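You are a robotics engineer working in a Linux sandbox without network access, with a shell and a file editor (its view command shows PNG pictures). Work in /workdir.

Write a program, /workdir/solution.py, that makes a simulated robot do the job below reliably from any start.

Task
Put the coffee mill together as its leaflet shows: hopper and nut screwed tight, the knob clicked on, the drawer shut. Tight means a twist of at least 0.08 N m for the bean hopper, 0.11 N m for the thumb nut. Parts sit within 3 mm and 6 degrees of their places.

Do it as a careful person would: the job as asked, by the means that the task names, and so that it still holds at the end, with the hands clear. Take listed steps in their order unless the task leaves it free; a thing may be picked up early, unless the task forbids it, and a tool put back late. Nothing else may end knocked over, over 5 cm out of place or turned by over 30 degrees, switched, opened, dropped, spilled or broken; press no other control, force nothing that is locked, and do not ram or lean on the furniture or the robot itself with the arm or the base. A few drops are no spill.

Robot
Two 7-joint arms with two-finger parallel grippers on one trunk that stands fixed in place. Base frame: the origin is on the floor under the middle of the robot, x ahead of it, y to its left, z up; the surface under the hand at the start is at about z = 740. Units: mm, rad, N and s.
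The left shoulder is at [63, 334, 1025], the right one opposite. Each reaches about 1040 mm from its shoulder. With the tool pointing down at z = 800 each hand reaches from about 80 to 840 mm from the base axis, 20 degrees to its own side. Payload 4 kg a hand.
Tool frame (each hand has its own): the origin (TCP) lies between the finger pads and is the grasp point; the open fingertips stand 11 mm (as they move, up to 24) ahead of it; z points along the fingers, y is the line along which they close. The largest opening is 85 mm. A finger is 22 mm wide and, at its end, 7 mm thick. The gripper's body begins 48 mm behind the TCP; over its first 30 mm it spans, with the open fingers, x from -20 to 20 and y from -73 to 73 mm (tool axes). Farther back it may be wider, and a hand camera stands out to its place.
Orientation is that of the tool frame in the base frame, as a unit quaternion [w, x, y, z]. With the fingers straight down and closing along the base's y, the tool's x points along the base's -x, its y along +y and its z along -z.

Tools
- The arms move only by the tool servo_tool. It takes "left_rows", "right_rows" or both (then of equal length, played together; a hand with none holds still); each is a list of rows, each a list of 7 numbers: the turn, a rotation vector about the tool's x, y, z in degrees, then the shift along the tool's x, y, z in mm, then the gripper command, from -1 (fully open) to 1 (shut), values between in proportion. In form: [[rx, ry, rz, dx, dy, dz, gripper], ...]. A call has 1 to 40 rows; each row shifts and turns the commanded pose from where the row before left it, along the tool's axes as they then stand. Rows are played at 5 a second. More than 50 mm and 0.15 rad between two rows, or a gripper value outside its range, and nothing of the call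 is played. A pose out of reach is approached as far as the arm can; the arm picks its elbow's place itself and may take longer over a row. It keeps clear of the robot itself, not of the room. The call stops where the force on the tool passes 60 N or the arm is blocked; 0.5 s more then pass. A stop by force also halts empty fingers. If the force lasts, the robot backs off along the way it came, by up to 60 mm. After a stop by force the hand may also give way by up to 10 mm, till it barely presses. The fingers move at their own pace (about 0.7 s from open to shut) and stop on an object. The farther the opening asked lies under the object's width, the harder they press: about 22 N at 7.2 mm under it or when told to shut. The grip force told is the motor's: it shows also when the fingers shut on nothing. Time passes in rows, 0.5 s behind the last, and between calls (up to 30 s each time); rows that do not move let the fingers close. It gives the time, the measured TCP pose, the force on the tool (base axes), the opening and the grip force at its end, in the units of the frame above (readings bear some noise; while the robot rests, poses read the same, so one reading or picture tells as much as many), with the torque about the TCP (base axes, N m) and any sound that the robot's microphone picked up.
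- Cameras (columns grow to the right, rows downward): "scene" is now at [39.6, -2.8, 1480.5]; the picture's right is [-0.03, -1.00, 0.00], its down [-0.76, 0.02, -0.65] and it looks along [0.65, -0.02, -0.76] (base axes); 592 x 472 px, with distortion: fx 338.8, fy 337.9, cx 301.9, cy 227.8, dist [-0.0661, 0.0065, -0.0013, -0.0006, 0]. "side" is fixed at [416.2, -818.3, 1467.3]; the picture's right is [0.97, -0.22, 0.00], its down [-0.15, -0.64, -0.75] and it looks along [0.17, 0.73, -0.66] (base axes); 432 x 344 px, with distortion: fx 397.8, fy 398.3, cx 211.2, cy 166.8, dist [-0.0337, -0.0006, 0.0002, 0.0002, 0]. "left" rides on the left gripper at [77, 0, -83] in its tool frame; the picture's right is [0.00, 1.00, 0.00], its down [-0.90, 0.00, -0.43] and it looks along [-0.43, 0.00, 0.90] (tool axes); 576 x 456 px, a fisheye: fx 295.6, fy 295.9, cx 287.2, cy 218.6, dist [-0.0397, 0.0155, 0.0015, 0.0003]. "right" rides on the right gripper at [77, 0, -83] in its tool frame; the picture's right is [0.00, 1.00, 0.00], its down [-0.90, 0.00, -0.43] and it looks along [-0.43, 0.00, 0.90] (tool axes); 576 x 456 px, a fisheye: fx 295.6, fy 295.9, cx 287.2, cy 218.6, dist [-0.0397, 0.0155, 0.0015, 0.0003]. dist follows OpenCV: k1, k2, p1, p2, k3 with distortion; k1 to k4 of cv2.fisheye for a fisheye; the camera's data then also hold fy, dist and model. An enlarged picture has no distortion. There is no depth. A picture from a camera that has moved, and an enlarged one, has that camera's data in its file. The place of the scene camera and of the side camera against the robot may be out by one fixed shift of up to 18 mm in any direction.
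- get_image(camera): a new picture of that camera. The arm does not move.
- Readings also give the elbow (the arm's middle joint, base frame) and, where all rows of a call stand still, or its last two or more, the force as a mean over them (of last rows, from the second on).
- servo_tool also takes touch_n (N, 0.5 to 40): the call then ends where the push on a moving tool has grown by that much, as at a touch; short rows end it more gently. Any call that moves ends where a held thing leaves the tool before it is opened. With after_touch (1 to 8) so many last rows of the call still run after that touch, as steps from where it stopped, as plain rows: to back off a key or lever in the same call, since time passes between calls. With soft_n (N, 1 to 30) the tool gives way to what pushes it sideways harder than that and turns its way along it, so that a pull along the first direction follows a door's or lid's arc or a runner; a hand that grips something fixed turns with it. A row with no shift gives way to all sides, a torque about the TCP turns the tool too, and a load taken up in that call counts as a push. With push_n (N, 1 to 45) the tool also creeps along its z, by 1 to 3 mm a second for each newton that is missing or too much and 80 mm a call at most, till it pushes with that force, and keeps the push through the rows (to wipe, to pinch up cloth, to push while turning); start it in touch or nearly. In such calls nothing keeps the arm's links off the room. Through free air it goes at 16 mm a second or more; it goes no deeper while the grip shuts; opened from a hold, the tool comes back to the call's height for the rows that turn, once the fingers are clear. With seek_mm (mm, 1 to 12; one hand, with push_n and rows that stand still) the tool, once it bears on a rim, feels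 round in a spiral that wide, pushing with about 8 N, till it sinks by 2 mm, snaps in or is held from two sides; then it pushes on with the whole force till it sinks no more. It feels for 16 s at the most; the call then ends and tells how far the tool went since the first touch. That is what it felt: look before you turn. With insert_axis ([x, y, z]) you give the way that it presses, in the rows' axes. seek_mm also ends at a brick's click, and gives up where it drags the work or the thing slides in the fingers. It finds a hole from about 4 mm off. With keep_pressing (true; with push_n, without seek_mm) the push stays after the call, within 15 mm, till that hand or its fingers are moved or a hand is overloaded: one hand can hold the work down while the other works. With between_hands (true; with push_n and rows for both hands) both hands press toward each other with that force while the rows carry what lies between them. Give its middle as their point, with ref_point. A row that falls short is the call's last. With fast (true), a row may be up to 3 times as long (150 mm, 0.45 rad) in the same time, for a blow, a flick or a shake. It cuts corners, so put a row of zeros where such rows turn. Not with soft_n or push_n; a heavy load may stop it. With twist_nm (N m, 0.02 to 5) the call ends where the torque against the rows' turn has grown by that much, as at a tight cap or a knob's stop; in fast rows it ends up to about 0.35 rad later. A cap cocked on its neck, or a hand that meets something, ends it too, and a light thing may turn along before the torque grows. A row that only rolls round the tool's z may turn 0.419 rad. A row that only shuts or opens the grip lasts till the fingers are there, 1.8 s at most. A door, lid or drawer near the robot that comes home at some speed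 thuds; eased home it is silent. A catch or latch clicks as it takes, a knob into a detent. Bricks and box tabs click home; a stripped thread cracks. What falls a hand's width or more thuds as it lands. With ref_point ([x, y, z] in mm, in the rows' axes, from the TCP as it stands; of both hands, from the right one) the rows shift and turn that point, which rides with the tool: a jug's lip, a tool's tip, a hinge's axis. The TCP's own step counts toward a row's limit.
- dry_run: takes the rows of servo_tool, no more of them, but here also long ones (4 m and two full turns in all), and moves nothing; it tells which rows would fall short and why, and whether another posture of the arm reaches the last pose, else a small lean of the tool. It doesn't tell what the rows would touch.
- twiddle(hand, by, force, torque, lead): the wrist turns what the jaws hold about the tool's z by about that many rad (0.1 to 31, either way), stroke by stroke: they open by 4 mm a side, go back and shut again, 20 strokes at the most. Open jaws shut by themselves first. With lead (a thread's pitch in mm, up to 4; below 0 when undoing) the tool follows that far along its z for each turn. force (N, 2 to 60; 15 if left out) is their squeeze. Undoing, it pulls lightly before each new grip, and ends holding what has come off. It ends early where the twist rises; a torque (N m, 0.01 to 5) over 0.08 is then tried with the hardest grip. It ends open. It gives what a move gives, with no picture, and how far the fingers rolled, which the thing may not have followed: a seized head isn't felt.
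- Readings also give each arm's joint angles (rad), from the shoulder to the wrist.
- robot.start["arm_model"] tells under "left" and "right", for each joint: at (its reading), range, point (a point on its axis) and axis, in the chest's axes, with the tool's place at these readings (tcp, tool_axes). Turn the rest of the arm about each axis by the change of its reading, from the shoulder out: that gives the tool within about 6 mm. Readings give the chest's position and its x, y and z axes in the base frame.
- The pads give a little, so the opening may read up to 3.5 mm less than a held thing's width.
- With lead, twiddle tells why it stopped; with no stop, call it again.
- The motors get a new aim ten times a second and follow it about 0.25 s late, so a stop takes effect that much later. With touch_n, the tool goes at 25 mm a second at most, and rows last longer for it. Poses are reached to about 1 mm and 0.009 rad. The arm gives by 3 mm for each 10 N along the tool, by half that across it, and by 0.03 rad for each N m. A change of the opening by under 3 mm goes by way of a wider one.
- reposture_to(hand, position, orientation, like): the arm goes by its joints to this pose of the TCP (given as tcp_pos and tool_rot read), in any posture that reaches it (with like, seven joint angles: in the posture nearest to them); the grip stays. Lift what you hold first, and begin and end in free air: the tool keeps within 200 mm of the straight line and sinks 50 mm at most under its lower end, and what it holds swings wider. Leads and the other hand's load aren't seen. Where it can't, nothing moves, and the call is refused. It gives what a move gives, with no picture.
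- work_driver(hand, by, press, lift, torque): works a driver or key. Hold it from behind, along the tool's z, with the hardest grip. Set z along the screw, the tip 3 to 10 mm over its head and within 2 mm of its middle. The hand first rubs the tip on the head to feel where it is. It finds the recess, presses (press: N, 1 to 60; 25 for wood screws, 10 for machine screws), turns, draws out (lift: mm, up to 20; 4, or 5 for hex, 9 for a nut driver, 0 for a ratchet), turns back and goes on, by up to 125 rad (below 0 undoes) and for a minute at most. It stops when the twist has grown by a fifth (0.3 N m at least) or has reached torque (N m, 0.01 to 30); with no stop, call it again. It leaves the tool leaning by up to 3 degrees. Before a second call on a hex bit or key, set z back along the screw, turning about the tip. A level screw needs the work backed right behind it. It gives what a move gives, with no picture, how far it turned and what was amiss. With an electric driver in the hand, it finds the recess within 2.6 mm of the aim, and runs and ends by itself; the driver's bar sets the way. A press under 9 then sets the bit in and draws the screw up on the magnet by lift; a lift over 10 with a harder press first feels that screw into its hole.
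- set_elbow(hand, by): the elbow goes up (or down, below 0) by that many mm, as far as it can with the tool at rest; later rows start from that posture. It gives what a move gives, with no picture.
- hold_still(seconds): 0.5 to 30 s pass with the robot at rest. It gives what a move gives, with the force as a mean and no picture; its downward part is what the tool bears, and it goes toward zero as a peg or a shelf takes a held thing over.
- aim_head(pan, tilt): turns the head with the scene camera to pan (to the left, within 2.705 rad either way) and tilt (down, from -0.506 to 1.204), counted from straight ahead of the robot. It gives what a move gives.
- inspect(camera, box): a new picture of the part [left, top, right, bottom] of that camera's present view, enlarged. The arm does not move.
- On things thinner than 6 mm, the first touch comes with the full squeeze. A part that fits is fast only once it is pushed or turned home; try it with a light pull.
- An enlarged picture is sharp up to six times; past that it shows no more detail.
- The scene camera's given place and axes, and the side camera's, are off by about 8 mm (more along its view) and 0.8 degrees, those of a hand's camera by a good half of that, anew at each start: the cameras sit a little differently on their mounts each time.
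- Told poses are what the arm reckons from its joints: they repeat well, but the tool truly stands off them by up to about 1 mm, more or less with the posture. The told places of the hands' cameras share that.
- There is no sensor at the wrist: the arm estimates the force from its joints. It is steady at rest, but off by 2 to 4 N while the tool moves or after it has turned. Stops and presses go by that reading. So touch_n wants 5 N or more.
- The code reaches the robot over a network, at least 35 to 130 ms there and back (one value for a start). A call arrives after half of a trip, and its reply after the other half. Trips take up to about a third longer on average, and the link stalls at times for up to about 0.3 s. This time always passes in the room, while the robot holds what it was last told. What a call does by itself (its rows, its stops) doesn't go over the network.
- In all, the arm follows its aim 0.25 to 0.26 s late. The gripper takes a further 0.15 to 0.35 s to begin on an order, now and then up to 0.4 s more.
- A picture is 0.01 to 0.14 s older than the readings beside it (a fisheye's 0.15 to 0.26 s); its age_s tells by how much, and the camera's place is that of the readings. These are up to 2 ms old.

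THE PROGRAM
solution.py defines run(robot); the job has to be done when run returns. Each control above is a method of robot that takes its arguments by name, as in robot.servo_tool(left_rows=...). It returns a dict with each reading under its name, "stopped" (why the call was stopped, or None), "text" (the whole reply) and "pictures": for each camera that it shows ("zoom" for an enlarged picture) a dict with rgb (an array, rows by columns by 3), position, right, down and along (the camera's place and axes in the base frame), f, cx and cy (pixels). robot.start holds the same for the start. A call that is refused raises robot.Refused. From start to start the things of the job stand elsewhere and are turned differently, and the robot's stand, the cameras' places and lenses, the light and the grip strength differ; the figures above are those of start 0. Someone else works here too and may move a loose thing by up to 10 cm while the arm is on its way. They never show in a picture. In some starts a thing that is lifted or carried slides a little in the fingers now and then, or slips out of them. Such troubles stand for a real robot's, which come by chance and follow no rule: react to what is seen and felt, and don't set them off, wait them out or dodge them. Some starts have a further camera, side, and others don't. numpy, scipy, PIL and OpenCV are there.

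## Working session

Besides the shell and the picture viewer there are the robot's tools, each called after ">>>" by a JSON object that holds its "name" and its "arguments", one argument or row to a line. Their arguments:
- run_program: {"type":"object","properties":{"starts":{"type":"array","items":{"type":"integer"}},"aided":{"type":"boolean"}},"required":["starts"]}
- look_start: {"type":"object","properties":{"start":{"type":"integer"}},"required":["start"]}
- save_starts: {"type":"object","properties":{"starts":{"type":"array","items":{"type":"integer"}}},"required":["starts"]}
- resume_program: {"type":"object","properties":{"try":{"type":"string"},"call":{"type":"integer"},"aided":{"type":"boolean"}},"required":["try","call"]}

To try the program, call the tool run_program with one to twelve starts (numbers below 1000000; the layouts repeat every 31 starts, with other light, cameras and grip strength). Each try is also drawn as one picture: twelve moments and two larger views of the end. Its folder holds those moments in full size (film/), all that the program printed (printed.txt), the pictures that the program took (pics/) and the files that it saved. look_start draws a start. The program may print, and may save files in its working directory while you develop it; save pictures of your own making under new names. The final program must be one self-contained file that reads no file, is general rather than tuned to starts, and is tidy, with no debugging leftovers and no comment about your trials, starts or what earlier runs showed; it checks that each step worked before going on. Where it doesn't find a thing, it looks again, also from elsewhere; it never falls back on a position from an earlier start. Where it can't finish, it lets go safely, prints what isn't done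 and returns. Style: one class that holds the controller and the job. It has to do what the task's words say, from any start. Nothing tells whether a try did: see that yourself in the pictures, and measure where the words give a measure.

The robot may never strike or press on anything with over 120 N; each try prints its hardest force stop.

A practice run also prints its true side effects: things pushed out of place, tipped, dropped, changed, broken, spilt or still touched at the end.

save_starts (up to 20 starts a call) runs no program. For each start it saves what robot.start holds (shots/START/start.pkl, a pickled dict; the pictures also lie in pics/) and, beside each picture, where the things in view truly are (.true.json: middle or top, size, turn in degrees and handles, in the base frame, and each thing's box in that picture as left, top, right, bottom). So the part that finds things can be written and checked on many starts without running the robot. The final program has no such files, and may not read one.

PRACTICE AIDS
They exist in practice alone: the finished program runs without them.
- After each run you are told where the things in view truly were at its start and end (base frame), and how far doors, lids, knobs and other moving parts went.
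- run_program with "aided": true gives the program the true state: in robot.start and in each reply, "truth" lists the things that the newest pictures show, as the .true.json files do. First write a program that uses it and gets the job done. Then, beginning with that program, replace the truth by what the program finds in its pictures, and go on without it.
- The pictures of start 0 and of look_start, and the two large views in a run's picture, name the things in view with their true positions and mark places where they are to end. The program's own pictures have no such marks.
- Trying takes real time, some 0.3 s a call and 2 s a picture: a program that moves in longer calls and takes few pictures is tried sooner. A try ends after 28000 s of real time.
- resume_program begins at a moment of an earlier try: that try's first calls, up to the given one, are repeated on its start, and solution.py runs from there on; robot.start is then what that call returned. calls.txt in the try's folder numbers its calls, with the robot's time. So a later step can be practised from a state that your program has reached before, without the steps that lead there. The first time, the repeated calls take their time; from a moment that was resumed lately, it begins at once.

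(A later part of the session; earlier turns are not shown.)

```bash
cd /workdir; cat src/e_ctl.py
```

```text
class CoffeeMillJob:
    """The two-arm controller and the job of putting the coffee mill together."""

    def __init__(self, robot):
        self.robot = robot
        self.now = dict(robot.start)
        self.asked = {hand: WIDEST for hand in HANDS}
        self.lens = robot.start['pictures']
        self.mount = dict(TOLD_MOUNT)
        self.neutral = {hand: 0.0 for hand in HANDS}
        self.held = {hand: None for hand in HANDS}
        self.pinched = {hand: 0.0 for hand in HANDS}
        self.side_room = dict(SIDE_ROOM)
        self.steadying = self.fork = None
        self.places = {}
        self.last_seen = {}
        self.joined = []
        self.fixtures = []
        self.failed_grasps = []
        self.clicked = False
        self.calls = 0
        self.chance = np.random.default_rng(0)

    # ------------------------------------------------------------ readings and plain moves

    def call(self, tool, **arguments):
        self.calls += 1
        if self.calls > MOST_CALLS:
            raise TimeoutError('the job takes too many steps')
        reply = getattr(self.robot, tool)(**arguments)
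        self.now.update(reply)
        self.clicked |= any(sound in str(reply.get('heard')) for sound in ('snap', 'click'))
        for hand in HANDS:
            if self.held[hand] and self.opening(hand) < max(self.pinched[hand] - 9, min(self.pinched[hand] / 2, 2.5)):
                self.lose(hand)
        return reply

    def lose(self, hand):
        name, grip = self.held[hand]
        self.held[hand], self.last_seen[name] = None, apply(self.tcp(hand) @ grip, MIDDLE[name])
        raise RuntimeError(f'the {name} slipped out of the fingers')

    def tcp(self, hand):
        w, x, y, z = self.now[hand + '_tool_rot']
        return pose(self.now[hand + '_tcp_pos'], Rotation.from_quat([x, y, z, w]).as_matrix())

    def opening(self, hand):
        return self.now[hand + '_opening']

    def force(self, hand):
        return np.array(self.now[hand + '_wrist_force'], float)

    def rows(self, hand, poses, rest=0):
        grip = float(np.clip(1 - 2 * self.asked[hand] / WIDEST, -1, 1))
        steps = [inv(a) @ b for a, b in zip([self.tcp(hand), *poses], poses)] + [np.eye(4)] * rest
        return [[*map(float, rotvec(step)), *map(float, step[:3, 3]), grip] for step in steps]

    def play(self, hand, poses, rest=0, **options):
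        """Takes the tool through these poses, then stands for `rest` rows. Ends early where the arm does."""
        for first in range(0, max(len(poses), 1), 32):
            part, last = poses[first:first + 32], first + 32 >= len(poses)
            reply = self.call('servo_tool', **{hand + '_rows': self.rows(hand, part, rest * last)}, **options)
            if reply['stopped'] or last or not self.is_at(hand, part[-1], 5, 1.0):
                return reply

    def is_at(self, hand, T, mm=4.0, degrees=2.0):
        miss = inv(T) @ self.tcp(hand)
        return np.linalg.norm(miss[:3, 3]) < mm and np.linalg.norm(rotvec(miss)) < degrees

    def move(self, hand, goal, step=35.0, rest=0, **options):
        return self.play(hand, glide(hand, self.tcp(hand), goal, step), rest, **options)

    def set_opening(self, hand, width):
        self.asked[hand] = float(np.clip(width, 0, WIDEST))
        return self.play(hand, [], rest=1)

    # ------------------------------------------------------------ finding a way

    def room(self, hand, T):
        room, _, outmost = posture(hand, T)
        return np.minimum(room, self.side_room[hand] - outmost)

    def obstacles(self, skip=()):
        parts = [(T, HULL[name]) for name, T in self.places.items() if name not in skip]
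        return parts + self.fixtures

    def body(self, hand, opening=None):
        """Points on the hand and on what it holds, in the tool frame."""
        points = hand_points(self.opening(hand) if opening is None else opening)
        if self.held[hand]:
            name, grip = self.held[hand]
            points = np.vstack([points, apply(grip, SKIN[name])])
        return points

    def clearances(self, hand, poses, points, skip=(), at_once=False):
        """The least gaps between these tool points, at these poses, and the table, the other hand and each thing.
        The other hand counts as having made way, unless the move is made at once."""
        points = np.vstack([apply(T, points) for T in poses])
        other = (self.tcp if at_once else self.home)(OTHER[hand])
        other = hull_distance(points, other, [slab((-50, 105), (-80, 80), (-350, -45))]) - 15
        low = points[points[:, 2] < TABLE + 330]
        gaps = [hull_distance(low, *obstacle) if len(low) else 99 for obstacle in self.obstacles(skip)]
        return np.array([points[:, 2].min() - TABLE, other, *gaps])

    def clearance(self, hand, poses, points, skip=()):
        return self.clearances(hand, poses, points, skip).min()

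    def within_reach(self, hand, T, height):
        """T raised to a height and moved toward or away from the shoulder as far as the arm needs."""
        inward = unit((SHOULDER[hand] - T[:3, 3]) * [1, 1, 0])
        options = np.array([pose(d * inward + max(0.0, height - T[2, 3]) * Z) @ T for d in sorted(range(-120, 200, 20), key=abs)])
        return options[np.minimum(self.room(hand, options), 5).argmax()]

    def route(self, hand, goal, step=40.0):
        """The lowest way to the goal that keeps clear of everything, else the clearest."""
        start, points = self.tcp(hand), self.body(hand)
        at_ends = self.clearances(hand, [start, goal], points, at_once=True)
        wanted = np.minimum(np.minimum(at_ends, 0.7 * at_ends) - 1, 25)
        needed = min(0.0, *(self.room(hand, T) for T in (start, goal))) - 5
        neutral = tool_pose((start[:3, 3] + goal[:3, 3]) / 2, 180)
        best, best_merit = None, -np.inf
        for by_way_of in ([], [neutral]):
            for height in (0, 860, 900, 940, 980, 1020, 1060, 1100):
                stops = [start, *(self.within_reach(hand, T, height) for T in (start, *by_way_of, goal)), goal]
                legs = [(a, b) for a, b in zip(stops, stops[1:]) if not np.allclose(a, b)] or [(start, goal)]
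                fine = [T for a, b in legs for T in glide(hand, a, b, 15.0)]
                merit = (min(*(self.clearances(hand, fine, points, at_once=True) - wanted), 0)
                         + 0.3 * min(self.room(hand, np.array(fine)).min() - needed, 0))
                if merit > best_merit:
                    best, best_merit = legs, merit
                if merit >= 0:
                    break
            if best_merit >= 0:
                break
        return [T for a, b in best for T in glide(hand, a, b, step)]

    def travel(self, hand, goal, rest=0):
        """Takes the tool to a pose by a clear way, with the other hand out of it; false if it does not get there."""
        other = OTHER[hand]
        if other != self.steadying and not np.allclose(goal, self.home(hand)) and not self.is_at(other, self.home(other), 30, 20):
            self.travel(other, self.home(other))
        for _ in range(2):
            self.play(hand, self.route(hand, goal), rest)
            way = unit(apply(self.tcp(hand), -WRIST_TO_TCP * Z) - SHOULDER[hand])
            elbow = np.array(self.now[hand + '_elbow']) - SHOULDER[hand]
            if angle_between(np.cross(way, elbow), np.cross(way, Z)) > 35:
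                self.call('set_elbow', hand=hand, by=300)
            if self.is_at(hand, goal):
                return True
        return False

    def reach(self, hand, goal, rest=0):
        if not self.travel(hand, goal, rest):
            raise RuntimeError(f'the {hand} hand did not get where it was sent')

    def home(self, hand):
        return tool_pose((330, 300 * SIDE[hand], 1040), 180)

    def unwind(self, hand):
        """Brings the wrist to the middle of its range and the elbow up."""
        self.move(hand, pose(self.home(hand)[:3, 3] + [70, -40 * SIDE[hand], 30], self.tcp(hand)[:3, :3]))
        for _ in range(2):
            roll = -SIDE[hand] * np.degrees(self.now[hand + '_joint angles'][6])
            count = int(abs(roll) / 20) + 1
            self.play(hand, [self.tcp(hand) @ turn(Z, roll * (i + 1) / count) for i in range(count)])
            self.call('set_elbow', hand=hand, by=300)
        self.move(hand, self.home(hand))

    # ------------------------------------------------------------ pictures

    def look(self, hand, points, margin=1.1):
        """An enlarged picture from the hand's camera that holds these points, with the camera's true pose."""
        q = apply(inv(self.tcp(hand) @ self.mount[hand]), points)
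        lens = self.lens[hand]
        off_axis = np.arctan2(np.hypot(q[:, 0], q[:, 1]), q[:, 2])[:, None]
        uv = unit(q[:, :2]) * off_axis * (1 + lens['dist'][0] * off_axis ** 2) * lens['f'] + [lens['cx'], lens['cy']]
        size = np.array(lens['rgb'].shape[1::-1])
        half = np.clip(np.ptp(uv, axis=0).max() * margin / 2, 48, 170)
        middle = np.clip((uv.min(0) + uv.max(0)) / 2, half + 1, size - half - 1)
        picture = self.call('inspect', camera=hand, box=[int(v) for v in (*(middle - half), *(middle + half))])
        picture = picture['pictures']['zoom']
        axes = Rotation.from_matrix(np.c_[picture['right'], picture['down'], picture['along']]).as_matrix()
        tool = pose(picture['position'], axes) @ inv(TOLD_MOUNT[hand])
        screens = [(fingers(self.opening(hand)), tool)]
        if self.held[hand]:
            screens.append((MODEL[self.held[hand][0]], tool @ self.held[hand][1]))
        return dict(rgb=picture['rgb'], f=picture['f'], centre=np.array([picture['cx'], picture['cy']]), cache={},
                    tool=tool, eye=tool @ self.mount[hand], screens=screens, neutral=self.neutral[hand])

    def look_at(self, hand, target, radius):
        across = (self.tcp(hand) @ self.mount[hand])[:3, :2].T
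        return self.look(hand, target + radius * np.vstack([across, -across]))

    def vantage(self, hand, target, distance, azimuth, elevation, above, inverted):
        """The tool pose whose camera sees the target along this way, some degrees above the picture's middle."""
        slant = (CAMERA_SLANT - above) * (1 if inverted else -1)
        rotation = tool_pose((0, 0, 0), azimuth + 180 * inverted, 90 - elevation + slant, azimuth)[:3, :3]
        return pose(target - rotation @ apply(self.mount[hand] @ turn(X, above), distance * Z), rotation)

    def vantages(self, hand, target, radius, count, skip=(), nearest=180.0, elevations=(50, 65, 80)):
        """Tool poses with a free sight of the target, from ways that differ as much as they can."""
        body, options = self.body(hand), []
        q = apply(inv(self.mount[hand]), body[body[:, 2] > -50])
        masked = np.degrees(np.arctan2(-q[:, 1], q[:, 2])).max()
        others = self.obstacles(skip)
        for elevation, azimuth, inverted in itertools.product(elevations, range(0, 360, 30), (False, True)):
            for distance in max(nearest, 2.8 * radius) + np.array([0, 50, 110, 180]):
                spread = np.degrees(radius / distance)
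                above = np.clip(masked + spread + 2, 5, max(5, 38 - spread))
                T = self.vantage(hand, target, distance, azimuth, elevation, above, inverted)
                if self.room(hand, T) > 3 and self.clearance(hand, [T], body) > 25:
                    way = unit((T @ self.mount[hand])[:3, 3] - target)
                    sight = target + np.outer(np.arange(radius, distance, 8), way)
                    free = min([hull_distance(sight, *other) for other in others], default=99)
                    effort = np.linalg.norm(rotvec(inv(self.tcp(hand)) @ T))
                    options.append((T, way, 2 * min(free - min(radius, 20), 0) - distance / 8 - effort / 25 - tilt(T @ DOWN) / 6))
                    break
        chosen = []
        for _ in range(min(count, len(options))):
            chosen.append(max(options, key=lambda o: o[2] + min([55] + [angle_between(o[1], c[1]) for c in chosen])))
        return sorted((T for T, _, _ in chosen), key=lambda T: abs(posture(hand, T)[1] - posture(hand, self.tcp(hand))[1]))

    def watch(self, hand, target, radius, count, skip=(), **limits):
        """Pictures of the room round a point from several sides."""
        views = []
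        for T in self.vantages(hand, target, radius, count, skip, **limits):
            self.travel(hand, T, rest=2)
            views.append(self.look_at(hand, target, radius))
        return views

    def overview(self, hand, spots):
        """Wide pictures from high above these spots of the table."""
        views = []
        for x, y in spots:
            target = np.array([x, y, TABLE])
            for elevation in (90, 80, 70, 60):
                T = self.vantage(hand, target, 430, heading(target - SHOULDER[hand]) / 2, elevation, 14, True)
                if self.room(hand, T) > 3:
                    self.travel(hand, T, rest=1)
                    break
            views.append(self.look_at(hand, target, 200))
        self.neutral[hand] = np.median([warmth(view)[20:440:12, ::12] for view in views])
        return [dict(view, neutral=self.neutral[hand], screens=[]) for view in views]

    def calibrate(self, hand):
        """Finds where the hand's camera truly sits from how it sees the fingers at four openings."""
        pairs = []
        for width in (WIDEST, 50, 20, 0):
            self.set_opening(hand, width)
            self.play(hand, [], rest=3)
            tip, opening = fingertip(width), width if width in (0, WIDEST) else self.opening(hand)
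            for side in (-1, 1) if width > 30 else (0,):
                corners = [(x, side * (width / 2 + 4) + y, tip + z) for x in (-11, 11) for y in (-12, 12) for z in (12, -44)]
                view = self.look(hand, apply(self.tcp(hand), corners))
                pairs.append((finger_plates(opening), dict(view, eye=self.mount[hand])))
        self.set_opening(hand, WIDEST)
        shifts = grid(1, 13, 13, 15)
        merits = sum(edge_merits(model, np.eye(4), [view], shifts, 0.6, 3) for model, view in pairs)
        T, share = fit(pairs, pose(shifts[merits.argmax()]), (3, 3, 3, 1, 1, 1), (1.5, 1.5, 1, 1, 0.7, 0.5, 0.3, 0.2, 0.15))
        if share > 0.5:
            self.mount[hand] = inv(T) @ self.mount[hand]
        say('calibrated', hand, round(share, 2))

    def true_up(self, hand, views):
        """Corrects the camera's noted aim, about the fingers, so that its pictures of the case agree with each other."""
        def seen_from(mount):
            return [dict(view, eye=view['tool'] @ mount) for view in views]

        angles = np.linspace(-0.9, 0.9, 13)
        for axis in (Y, X):
            mounts = [shift(12) @ turn(axis, angle) @ shift(-12) @ self.mount[hand] for angle in angles]
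            shares = [settle('case', self.places['case'], seen_from(mount), self.screens('case'))[1] for mount in mounts]
            weights = np.exp(-0.5 * (angles / 0.4) ** 2 + (np.array(shares) / max(shares) - 1) / 0.03)
            angle = angles @ weights / weights.sum()
            say('  true up', hand, round(angle, 2), np.array(shares) * 100)
            self.mount[hand] = shift(12) @ turn(axis, angle) @ shift(-12) @ self.mount[hand]
        return seen_from(self.mount[hand])
```

```bash
cd /workdir; cat src/f_find.py
```

```text
    # ------------------------------------------------------------ finding the parts

    def survey(self, scatter=0.0):
        """Wide pictures of the whole bench, from places that vary by `scatter` from one time to the next."""
        views = []
        for hand in HANDS:
            spots = [(x, SIDE[hand] * y) for x, ys in ((470, (400, 250, 85)), (720, (85, 250, 400))) for y in ys]
            views += self.overview(hand, spots + self.chance.uniform(-scatter, scatter, (len(spots), 2)))
        return views

    def find_boards(self, views):
        """Notes the two parts boards, the leaflet that stands behind the right one and the wall to the left."""
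        boards = []
        self.cover_known(views)
        for _, T in scan('board', views, *BENCH, False):
            if len(boards) < 2 and all(np.linalg.norm((T - other)[:3, 3]) > 240 for other in boards):
                boards.append(settle('board', T, views, (), (6, 4, 3, 2, 1.3), (10, 10, 0.3, 0.1, 0.1, 3))[0])
        if len(boards) < 2:
            raise RuntimeError('the parts boards were not found')
        right, left = sorted(boards, key=lambda T: T[1, 3])
        self.fixtures = [(right, RIGHT_BOARD), (left, LEFT_BOARD), (right, LEAFLET)]
        self.side_room['left'] = max(SIDE_ROOM['left'], right[1, 3] + BOARD_TO_WALL - LINK_WIDTH)

    def cover_known(self, views):
        for view in views:
            for finger in np.split(hand_points(WIDEST)[:60].reshape(5, 3, 2, 2, 3), 2, axis=2):
                cover(view, apply(view['tool'], finger.reshape(-1, 3) * [1.2, 1, 1]))
            for T, _ in self.fixtures[2:]:
                cover(view, apply(T, LEAFLET_FACE))
            for name, T in self.places.items():
                cover(view, apply(T, SKIN[name]))

    def find_parts(self, views):
        """Notes roughly where the parts are; each hides its place from the search for the next."""
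        for group in SEARCH_ORDER:
            self.cover_known(views)
            options = [(merit, T, name) for name in group for merit, T in scan(name, views, *BENCH, False)]
            for merit, T, name in sorted(options, key=lambda option: -option[0]):
                apart = [np.linalg.norm(apply(T, MIDDLE[name]) - self.middle(other)) > 24 for other in self.places]
                if name not in self.places and merit > LEAST_MERIT and all(apart):
                    self.places[name] = T
                    say('survey', name, round(merit, 2), self.middle(name), self.true(name))

    def middle(self, name):
        return apply(self.places[name], MIDDLE[name])

    def nearer_hand(self, point):
        return 'left' if point[1] > 0 else 'right'

    def forget(self, name):
        self.last_seen[name] = self.middle(name)
        del self.places[name]

    def leads(self, name):
        """Poses at which a part may be: its noted place, its seat if it was lost over that, the likeliest round
        where it was last, then anywhere."""
        if name in MATE and name in self.last_seen and name not in self.places:
            self.places[name] = self.seats(name)[0][0]
            over_seat = np.linalg.norm((self.middle(name) - self.last_seen[name])[:2]) < 50
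            if not (over_seat and self.measure(self.nearer_hand(self.middle(name)), name, 40)):
                del self.places[name]
        for _ in ALIKE:
            if name in self.places:
                yield self.places[name]
        for near in (True, False) if name in self.last_seen else (False,):
            if near:
                spot, reach = np.clip(self.last_seen[name][:2], *np.transpose([(330, 800), (-480, 480)])), (190, 190)
                round_it = np.array([(-60, -80), (-60, 80), (70, 80), (70, -80)]) + self.chance.uniform(-25, 25, (4, 2))
                views = self.overview(self.nearer_hand(spot), spot + round_it)
            else:
                (spot, reach), views = BENCH, self.survey(50)
            self.cover_known(views)
            for fallen in (False, True):
                for merit, T in scan(name, views, spot, reach, fallen)[:2]:
                    say('  lead', name, near, fallen, round(merit, 2), apply(T, MIDDLE[name]), self.true(name))
                    if merit > LEAST_MERIT:
                        yield T

    def locate(self, name):
        """Finds a loose part's exact pose; gives the hand that saw it and its pictures."""
        for T in self.leads(name):
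            self.places[name] = T
            spot = self.middle(name)
            hand = self.nearer_hand(spot)
            views = self.watch(hand, spot, RADIUS[name] + 14, 3, skip=[name])
            if spot[2] > TABLE + 75:
                T, share = self.refine(name, views)
                sureness, seen = share / SURE[name], name
            else:
                T, sureness, seen = self.identify(name, views, spot)
            say('locate', name, hand, seen, round(sureness, 2), apply(T, MIDDLE[seen]), round(heading(T[:3, 0])), round(tilt(T)), self.true(name))
            self.forget(name)
            if sureness > LEAST_SURENESS:
                if seen in self.places:
                    self.places[name] = self.places[seen]
                self.places[seen] = above_table(seen, T)
                if seen == name:
                    return hand, views
        raise RuntimeError(f'the {name} was not found')

    def identify(self, name, views, spot):
        """The pose, sureness and name of the part at a spot: this one or one that looks like it."""
        names = [other for other in ALIKE if other not in self.joined] if name in ALIKE else [name]
        options = []
        for fallen in (False, True):
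            options += [(*recognise(other, views, spot, self.screens(name), fallen), other) for other in names]
            if max(sureness for _, sureness, _ in options) > 1.25:
                break
        return max(options, key=lambda option: option[1])

    # ------------------------------------------------------------ measuring parts

    def screens(self, name):
        """The models and poses of the other parts that stand near enough to hide some of this one."""
        return [(MODEL[other], T) for other, T in self.places.items() if other != name
                and np.linalg.norm(self.middle(other) - self.middle(name)) < RADIUS[other] + RADIUS[name] + 40]

    def refine(self, name, views, reach=(6, 6, 3), slack=(3, 3, 3, 4, 4, 8)):
        """The pose of a part that fits these pictures best, near its noted place, and the share of its edges seen."""
        screens, spacing = self.screens(name), np.clip(RADIUS[name] / 10, 2, 6)
        T = matches(MODEL[name], [self.places[name]], views, grid(1.5, *reach), 1.2, spacing, screens)[0]
        T, share = settle(name, T, views, screens, (2, 1.3, 0.8, 0.5, 0.35), slack)
        return above_table(name, T), share

    def move_mill(self, T):
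        change = T @ inv(self.places['case'])
        self.places.update({name: trued(change @ self.places[name]) for name in self.joined})

    def fit_mill(self, views):
        """The case's pose near its noted place that fits these pictures best, and how surely they show it."""
        screens, slack = self.screens('case'), (4, 4, 0.6, 0.1, 0.1, 3)
        turns = [self.places['case'] @ turn(Z, angle) for angle in range(-30, 31, 2)]
        T = matches(MODEL['housing'], turns, views, grid(2, 14, 14, 0), 1.5, 6, screens)[0]
        T = settle('case', shift(z=TABLE - T[2, 3]) @ levelled(T), views, screens, (2, 1.3, 0.8, 0.5, 0.35), slack)[0]
        return levelled(T), settle('housing', T, views, screens, (0.5, 0.35), (0.3,) * 6)[1] / SURE['housing']

    def measure_mill(self, hand):
        """Measures the case anew with this hand's camera; the parts on it go along."""
        for wide in (False, False, True):
            if wide:
                self.find_mill(hand)
            T, sureness = self.fit_mill(self.watch(hand, apply(self.places['case'], 70 * Z), 85, 2, skip=self.joined))
            say('mill', hand, round(sureness, 2), T[:3, 3], round(heading(T[:3, 0]), 1), self.true('case'))
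            if sureness > LEAST_SURENESS:
                return self.move_mill(T)
        raise RuntimeError('the mill was not found')

    def mill_stands(self, hand):
        """Whether a picture from where the hand is shows the case where it was measured; if so, the two are averaged."""
        before = self.places['case']
        T, sureness = self.fit_mill([self.look_at(hand, apply(before, 70 * Z), 85)])
        change = (T - before)[:3, 3] * [1, 1, 0]
        say('  mill stands', round(sureness, 2), change, round(angle_between(T[:3, 0], before[:3, 0]), 1))
        if sureness < LEAST_SURENESS or np.linalg.norm(change) > 3 or angle_between(T[:3, 0], before[:3, 0]) > 2:
            return False
        self.places['case'] = pose(change / 2) @ before
        return True

    def find_mill(self, hand):
        """Looks for the mill round where it was, as after someone has shifted it."""
        before = self.places['case']
        views = self.overview(hand, before[:2, 3] + np.array([(0, -90), (70, 0), (0, 90)]))
        for _, T in scan('case', views, before[:2, 3], (130, 130), False)[:1]:
            self.move_mill(levelled(min((T @ turn(Z, a) for a in SQUARE_ON), key=lambda P: angle_between(P[:3, 0], before[:3, 0]))))

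    def measure(self, hand, name, above=0):
        """Measures a part on the mill, which may stand this far above its noted place; false if it is not there."""
        focus, radius = (100 * Z, 30) if name == 'spindle' else (MIDDLE[name], RADIUS[name] + 8)
        elevations = (50, 65) if name in ('ring', 'crank') else (25, 35, 50)
        views = self.watch(hand, apply(self.places[name], focus + above / 4 * Z), radius + above / 3, 2, skip=self.joined + [name],
                           nearest=150, elevations=elevations)
        before, options = self.places[name], []
        for height in {0, above / 2}:
            self.places[name] = shift(z=height) @ before
            if name in SPINS:
                self.places[name] = self.refine(name, views, (3, 3, height + 3), (2, 2, 2, 0.7, 0.7, 0.1))[0]
                self.places[name] = spun(name, self.places[name], views, self.screens(name))
            options.append(self.refine(name, views, (3, 3, 0 if name in SPINS else height + 3), (2, 2, 2, 1, 1, 6)))
        self.places[name] = before
        T, share = max(options, key=lambda option: option[1])
        say('  measure', name, hand, round(share, 2), (inv(self.places['case']) @ T)[:3, 3], round(heading(T[:3, 0]), 1), round(tilt(T), 1), self.true(name))
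        if share > LEAST_SURENESS * SURE[name]:
            self.places[name] = T
        return share > LEAST_SURENESS * SURE[name]
```

```bash
cd /workdir; cat src/g_hold.py
```

```text
    # ------------------------------------------------------------ choosing grips and places

    def arm_cost(self, hand, T, width):
        """How poorly these grasps suit the arm: over CRAMPED at its limits, infinite past them or into the table."""
        room = np.minimum(self.room(hand, T), self.room(hand, T @ shift(z=-45)))
        lowest = (T[..., 2, :3] @ hand_points(min(width + 12, WIDEST)).T).min(-1) + T[..., 2, 3]
        lean, across = angle_between(T[..., :3, 2], -Z), -SIDE[hand] * T[..., 1, 3]
        cost = (np.maximum(0, 40 - room) / 8 + abs(posture(hand, T)[1]) / 100 + CRAMPED * (room < 0)
                + np.maximum(0, lean - 50) / 2 + np.maximum(0, across - 120) / 8)
        return np.where((room < -8) | (T[..., 2, 2] > 0.5) | (lowest < TABLE - 3), np.inf, cost)

    def hand_cost(self, hand, name, T, width):
        """How poor the room is for the hand at this grasp: over CRAMPED where it grazes, infinite where it cannot be."""
        opened = min(width + 12, WIDEST)
        points = np.vstack([hand_points(opened), pad_points(opened)[::5], pad_points(width)[::5]])
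        gap = self.clearance(hand, [T, T @ shift(z=-20), T @ shift(z=-45)], points, skip=[name])
        return np.inf if gap < -3 else 3 * max(0, 2 - gap) + max(0, 8 - gap) / 4 + CRAMPED * (gap < 0.3)

    def best_goal(self, hand, name, grip, width, goals, limit=np.inf):
        """Of these poses of a part, each with a penalty, the best for a hand that holds it so, and its cost."""
        best, (poses, penalties) = None, map(np.array, zip(*goals))
        costs = penalties + self.arm_cost(hand, poses @ grip, width)
        for i in np.argsort(costs)[:8]:
            cost = costs[i] + self.hand_cost(hand, name, poses[i] @ grip, width) if costs[i] < limit else np.inf
            best, limit = (poses[i], cost) if cost < limit else (best, limit)
        return best, limit

    def choose_grip(self, hands, name, goals, handy):
        """The cost of the best way to take a part to one of these goals, and its hand, grip and width."""
        options = []
        for (poses, poorness, width), hand in itertools.product(grips(name, handy), hands if goals else ()):
            starts = self.places[name] @ poses
            costs = poorness + 4 * hands.index(hand) + angle_between(starts[:, :3, 2], -Z) / 15 + self.arm_cost(hand, starts, width)
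            for T in self.failed_grasps:
                alike = abs(dot(starts[:, :3, 1], T[:3, 1])) * dot(starts[:, :3, 2], T[:3, 2]) > 0.95
                costs += 20 * (alike & (np.linalg.norm((starts - T)[:, :3, 3], axis=1) < 12))
            level = abs(starts[:, 2, 1]) < (0.3 if name in ALIKE else 0.6)
            options += [(costs[i], hand, poses[i], width) for i in np.flatnonzero(level & np.isfinite(costs))]
        lowest, best = np.inf, None
        least = min((penalty for _, penalty in goals), default=0)
        for cost, hand, grip, width in sorted(options, key=lambda option: option[0]):
            cost += self.hand_cost(hand, name, self.places[name] @ grip, width) if cost + least < lowest else 0
            if cost + least < lowest:
                goal, more = self.best_goal(hand, name, grip, width, goals, lowest - cost)
                lowest, best = (lowest, best) if goal is None else (cost + more, (hand, grip, width))
        return lowest, best

    def gaps(self, points, skip):
        """The least distances of these points from the loose things and from the fixtures."""
        loose = [(T, HULL[name]) for name, T in self.places.items() if name not in skip]
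        return [min([hull_distance(points, *thing) for thing in things], default=np.inf) for things in (loose, self.fixtures)]

    def mill_places(self):
        """Poses of the case near the robot with room all round it and for the drawer before it, with penalties."""
        foot = np.vstack([grid(11, 66, 66, 0) + z * Z for z in (5, 45)])
        way = grid(12, 48, 60, 0) + [0, -125, 20]
        options = []
        for (x, y), swivel in itertools.product(grid(20, 60, 180), (0, -25, 25, -50, 50)):
            T = shift(420 + x, y, TABLE) @ turn(Z, swivel - 90)
            loose, fixed = self.gaps(apply(T, foot), ['case'])
            if min(loose, fixed) > 10:
                ahead = min(self.gaps(apply(T, way), ['case', 'drawer']))
                options.append((T, abs(x) / 12 + abs(y) / 25 + abs(swivel) / 8 + max(0, 60 - loose) / 3 + max(0, 25 - ahead)))
        return sorted(options, key=lambda option: option[1])[:12]

    def free_spots(self, name):
        """Clear, level spots within easy reach, some way apart, each with a penalty."""
        options = []
        for x, y in grid(30, 150, 420) + (510, 0):
            offsets = [np.abs(apply(inv(T), (x, y, TABLE)))[:2] - BOARD[1][:2] for T, _ in self.fixtures[:2]]
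            beyond = min(offset.max() for offset in offsets)
            point = np.array([x, y, TABLE + BOARD[1][2] * (beyond < 0)])
            gap = min(self.gaps(point + np.outer((20, 50), Z), [name])[0],
                      *(hull_distance(point[None] + 5 * Z, T, hull[1:] or hull) for T, hull in self.fixtures)) - RADIUS[name]
            if abs(beyond) > RADIUS[name] + 6 and gap > 15 and -400 < y < self.side_room['left']:
                options.append((point, max(0, 70 - gap) / 5 + np.hypot(x - 450, abs(y) - 200) / 80))
        chosen = []
        for point, penalty in sorted(options, key=lambda option: option[1]):
            if len(chosen) < 10 and all(np.linalg.norm(point - other) > 100 for other, _ in chosen):
                chosen.append((point, penalty))
        return chosen

    def rests(self, name, now, lying):
        """Poses in which to lay a part down for a new grip: upright, or on its side where it can be stood up next."""
        leans = [turn(axis, a) for axis in ((X,) if name == 'crank' else (X, Y)) for a in (-90, 90)] if lying else [np.eye(4)]
        goals = []
        for (spot, penalty), yaw, lean in itertools.product(self.free_spots(name), range(0, 360, 30), leans):
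            T = shift(z=spot[2] - TABLE) @ resting(name, turn(Z, heading(now[:3, 0]) + yaw) @ lean, spot)
            if name == 'drawer':
                penalty += abs(wrap(heading(T[:3, 0]) - heading(self.places['case'][:3, 0]))) / 10
            if lying:
                toward = heading(-T[:3, 2])
                righting = tool_pose(apply(T, MIDDLE[name]) + 20 * Z, toward + 180, 60, toward)
                penalty += 3 * min(self.arm_cost(hand, righting, 30) for hand in HANDS)
                penalty += self.hand_cost(self.nearer_hand(spot), name, righting, 30) if penalty < CRAMPED else 0
            goals.append((T, penalty + np.linalg.norm((T - now)[:2, 3]) / 150))
        return [goal for goal in goals if goal[1] < CRAMPED]

    # ------------------------------------------------------------ picking up and putting down

    def held_pose(self, hand):
        return self.tcp(hand) @ self.held[hand][1]

    def check_grip(self, hand):
        """Measures how the held part sits in the fingers, where it may have slid or swung."""
        name, grip = self.held[hand]
        self.play(hand, [], rest=2)
        view = self.look(hand, apply(self.tcp(hand) @ grip, SKIN[name]), 1.4)
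        view = dict(view, eye=self.mount[hand], screens=[(fingers(self.opening(hand)), np.eye(4))])
        pinch = shift(z=fingertip(self.opening(hand)) - 6)
        model, spacing = placed(MODEL[name], inv(pinch) @ grip), np.clip(RADIUS[name] / 20, 1.0, 3)
        reaches, shifts = (1.5, 1, 0.7, 0.5, 0.35, 0.25), grid(1, 12, 0, 12)
        T, share = fit([(model, view)], pinch, (1.0, 0.5, 1.0, 1.5, 3, 2), reaches, spacing)
        swings = [pinch @ turn(Y, angle) for angle in range(-48, 49, 4)]
        tries = [fit([(model, view)], start, (3, 0.5, 3, 1.5, 5, 3), reaches if near else (2.5, *reaches), spacing)
                 for near, starts in ((True, matches(model, swings, [view], shifts, 0.7, 2 * spacing)[:3]), (False, swings[6:19]))
                 for start in starts]
        slid, its_share = max(tries, key=lambda option: option[1])
        if its_share > (1.05 if name == 'spindle' else 1.12) * share:
            T, share = slid, its_share
        say('  grip', name, round(share, 2), (T - pinch)[:3, 3], rotvec(T), 'opening', self.opening(hand))
        if share < LEAST_GRIP_SHARE:
            raise RuntimeError(f'the {name} does not sit in the fingers as it should')
        self.held[hand] = name, T @ inv(pinch) @ grip

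    def pick(self, hand, name, grip, width, views):
        """Takes hold of a part and lifts it, after a last look from just above it."""
        self.asked[hand] = min(width + 24, WIDEST)
        self.reach(hand, self.places[name] @ grip @ shift(z=-45), rest=2)
        view = self.look_at(hand, self.middle(name), RADIUS[name] + 6)
        share = self.refine(name, [view], (0, 0, 0), (0.7,) * 6)[1]
        say('  last look', round(share, 2), 'tool', round(angle_between((self.places[name] @ grip)[:3, 2], -Z)), 'lean', round(angle_between(grip[:3, 2], -Z)), width)
        if share < 0.6 * SURE[name]:
            self.forget(name)
            raise RuntimeError(f'the {name} is no longer where it was')
        self.places[name] = T = self.refine(name, views + [view] * 2, (0, 0, 0), (1, 1, 1, 1, 1, 2))[0]
        goal = T @ grip
        self.asked[hand] = min(width + 12, WIDEST)
        self.move(hand, goal @ shift(z=-30), rest=2)
        for _ in range(2):
            if not self.is_at(hand, goal, 2.0):
                self.move(hand, goal, step=6, rest=1, touch_n=7)
        self.failed_grasps.append(goal)
        if not self.is_at(hand, goal, 3.0):
            raise RuntimeError(f'the fingers met something beside the {name}')
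        self.set_opening(hand, 0)
        self.play(hand, [], rest=2)
        say('  shut', self.opening(hand), width, self.now[hand + '_gripper_force'], (inv(goal) @ self.tcp(hand))[:3, 3], self.force(hand))
        if abs(self.opening(hand) - width) > 3.6:
            raise RuntimeError(f'the fingers missed the {name}')
        self.failed_grasps.pop()
        off_centre = apply(inv(self.tcp(hand)) @ goal, fingertip(width) * Z)[1]
        self.held[hand], self.pinched[hand] = (name, shift(y=-off_centre) @ inv(self.tcp(hand)) @ T), self.opening(hand)
        del self.places[name]
        self.lift_clear(hand)
        self.check_grip(hand)

    def lift_clear(self, hand):
        """Raises the held part straight up till it is free of what it stood in."""
        name, grip = self.held[hand]
        near = self.obstacles([other for other in self.places if other not in self.joined])
        rises = [rise for rise in range(30, 140, 10)
                 if all(hull_distance(apply(shift(z=rise) @ self.held_pose(hand), SKIN[name]), *thing) > 5 for thing in near)]
        self.move(hand, shift(z=min(rises, default=30)) @ self.tcp(hand), step=10)

    def carry_to(self, hand, T, **options):
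        """Moves the held part straight to a pose."""
        return self.move(hand, T @ inv(self.held[hand][1]), **options)

    def come_near(self, hand, goal):
        """Covers most of the way to a high goal low over the table, where a part that slips takes no harm."""
        start = self.tcp(hand)
        way = (start - goal)[:2, 3]
        for distance in range(120, int(np.linalg.norm(way)), 25) if goal[2, 3] > start[2, 3] + 60 else ():
            T = pose([*goal[:2, 3] + distance * unit(way), start[2, 3] + 10], goal[:3, :3])
            if self.room(hand, T) > 5 and self.clearance(hand, [T], self.body(hand)) > 22:
                self.travel(hand, T)
                return

    def bring_over(self, hand, goals, height):
        """Carries the held part to a height over the best of these poses, and gives that pose."""
        for _ in range(3):
            name, grip = self.held[hand]
            goal = self.best_goal(hand, name, inv(grip), self.pinched[hand], goals)[0]
            if goal is None:
                raise RuntimeError(f'the {name} cannot be put in place as it is held')
            self.come_near(hand, shift(z=height) @ goal @ inv(grip))
            self.reach(hand, shift(z=height) @ goal @ inv(grip))
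            self.check_grip(hand)
            change = inv(grip) @ self.held[hand][1]
            if np.linalg.norm(change[:3, 3]) < 3 and np.linalg.norm(rotvec(change)) < 4:
                break
        return goal

    def lower(self, hand, goal, beyond, step=2.5, push=6):
        """Lowers the held part onto a pose, or that far beyond, till it touches; gives how far above the pose it stops."""
        self.carry_to(hand, shift(z=-beyond) @ goal, step=step, rest=1, touch_n=push)
        say('  lowered', (self.held_pose(hand) - goal)[:3, 3], self.force(hand))
        return (self.held_pose(hand) - goal)[2, 3]

    def feel_in(self, hand, seat, beyond=3):
        """Lowers the held part onto its seat; where it stops short, lifts it a little and tries close by."""
        name = self.held[hand][0]
        axes = turn(Z, heading(self.tcp(hand)[:3, 1]) - 90)
        left = self.lower(hand, seat, beyond)
        for x, y, angle in PROBES if name == 'spindle' else PROBES[:5]:
            if left < 3.5:
                break
            aim = pose(apply(axes, (x, y, 0))) @ seat @ turn(Z, angle * (name in SQUARE))
            self.move(hand, shift(z=3) @ self.tcp(hand))
            self.carry_to(hand, shift(z=left + 3) @ aim, rest=1)
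            left = self.lower(hand, aim, beyond, step=1.5, push=9)
        return left < 3.5

    def let_down(self, hand, goal):
        """Lowers the held part onto a level surface and lets it go."""
        if self.lower(hand, goal, 2) > 2.5:
            self.lower(hand, goal, 2)
        self.release(hand)

    def release(self, hand):
        name = self.held[hand][0]
        self.places[name], self.held[hand] = self.held_pose(hand), None
        self.draw_back(hand)

    def draw_back(self, hand):
        self.set_opening(hand, self.opening(hand) + 12)
        self.move(hand, self.tcp(hand) @ shift(z=-45), step=15)

    def set_down(self, hand, goals):
        goal = self.bring_over(hand, goals, 25)
        self.carry_to(hand, shift(z=5) @ goal, step=10, rest=1)
        self.let_down(hand, goal)
        return goal

    def plan(self, hands, name, goals):
        """The hand, grip and width with which to take a part, and where to lay it down first if it must be."""
        options = [(*self.choose_grip(hands, name, goals, True), [])]
        for lying in (False, True) if tilt(self.places[name]) > 50 else (False,):
            if options[-1][0] >= CRAMPED:
                rests = self.rests(name, self.places[name], lying)
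                cost, plan = self.choose_grip(hands, name, rests, False)
                options.append((cost + 100 * len(options), plan, rests))
        _, plan, rests = min(options, key=lambda option: option[0])
        if plan is None:
            raise RuntimeError(f'no grip was found for the {name}')
        return plan, rests

    def fetch(self, name, goals):
        """Takes up a part so that it can go to one of the goals, laying it down for a new grip where it must.
        The hand measures where the part is to go before it takes hold, so that the carry is short."""
        for _ in range(5):
            hand, views = self.locate(name)
            plan, rests = self.plan([hand, OTHER[hand]], name, goals())
            say('plan', name, plan[0], 'staged' if rests else 'direct', round(self.now['clock']))
            if name != 'case' and not rests:
                self.measure_mate(plan[0], name)
            if plan[0] != hand:
                hand, views = plan[0], self.watch(plan[0], self.middle(name), RADIUS[name] + 14, 2, skip=[name])
                self.places[name] = self.refine(name, views)[0]
            self.pick(hand, name, *plan[1:], views)
            if not rests:
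                return hand
            self.set_down(hand, rests)
        raise RuntimeError(f'the {name} could not be taken up the right way')

    def free_hands(self):
        """Lays down whatever a hand still holds and takes both hands out of the way."""
        self.steadying = None
        for hand in sorted(HANDS, key=lambda hand: -self.tcp(hand)[2, 3]) * 2:
            with contextlib.suppress(RuntimeError, self.robot.Refused):
                if self.held[hand]:
                    self.lift_clear(hand)
                    self.lay_aside(hand)
                if not self.is_at(hand, self.home(hand), 30, 20):
                    self.asked[hand] = self.opening(hand)
                    if self.clearance(hand, [self.tcp(hand)], self.body(hand)) < 15:
                        self.draw_back(hand)
                    self.travel(hand, self.home(hand))
                self.asked[hand] = WIDEST

    def lay_aside(self, hand):
        """Puts the held part on a free spot, upright if it can, else as it hangs."""
        (name, grip), now = self.held[hand], self.held_pose(hand)
        spots = [spot for spot in self.free_spots(name) if SIDE[hand] * spot[0][1] > -120]
        spots = spots or [(np.array([450, 250 * SIDE[hand], TABLE + 8]), 0)]
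        as_it_hangs = [(shift(z=spot[2] - TABLE) @ resting(name, turn(Z, yaw) @ pose(rotation=now[:3, :3]), spot), 20 + penalty)
                       for spot, penalty in spots for yaw in range(0, 360, 45)]
        goal = self.best_goal(hand, name, inv(grip), self.pinched[hand], self.rests(name, now, False) + as_it_hangs)[0]
        goal = as_it_hangs[0][0] if goal is None else goal
        self.travel(hand, shift(z=25) @ goal @ inv(grip))
        self.let_down(hand, goal)
```

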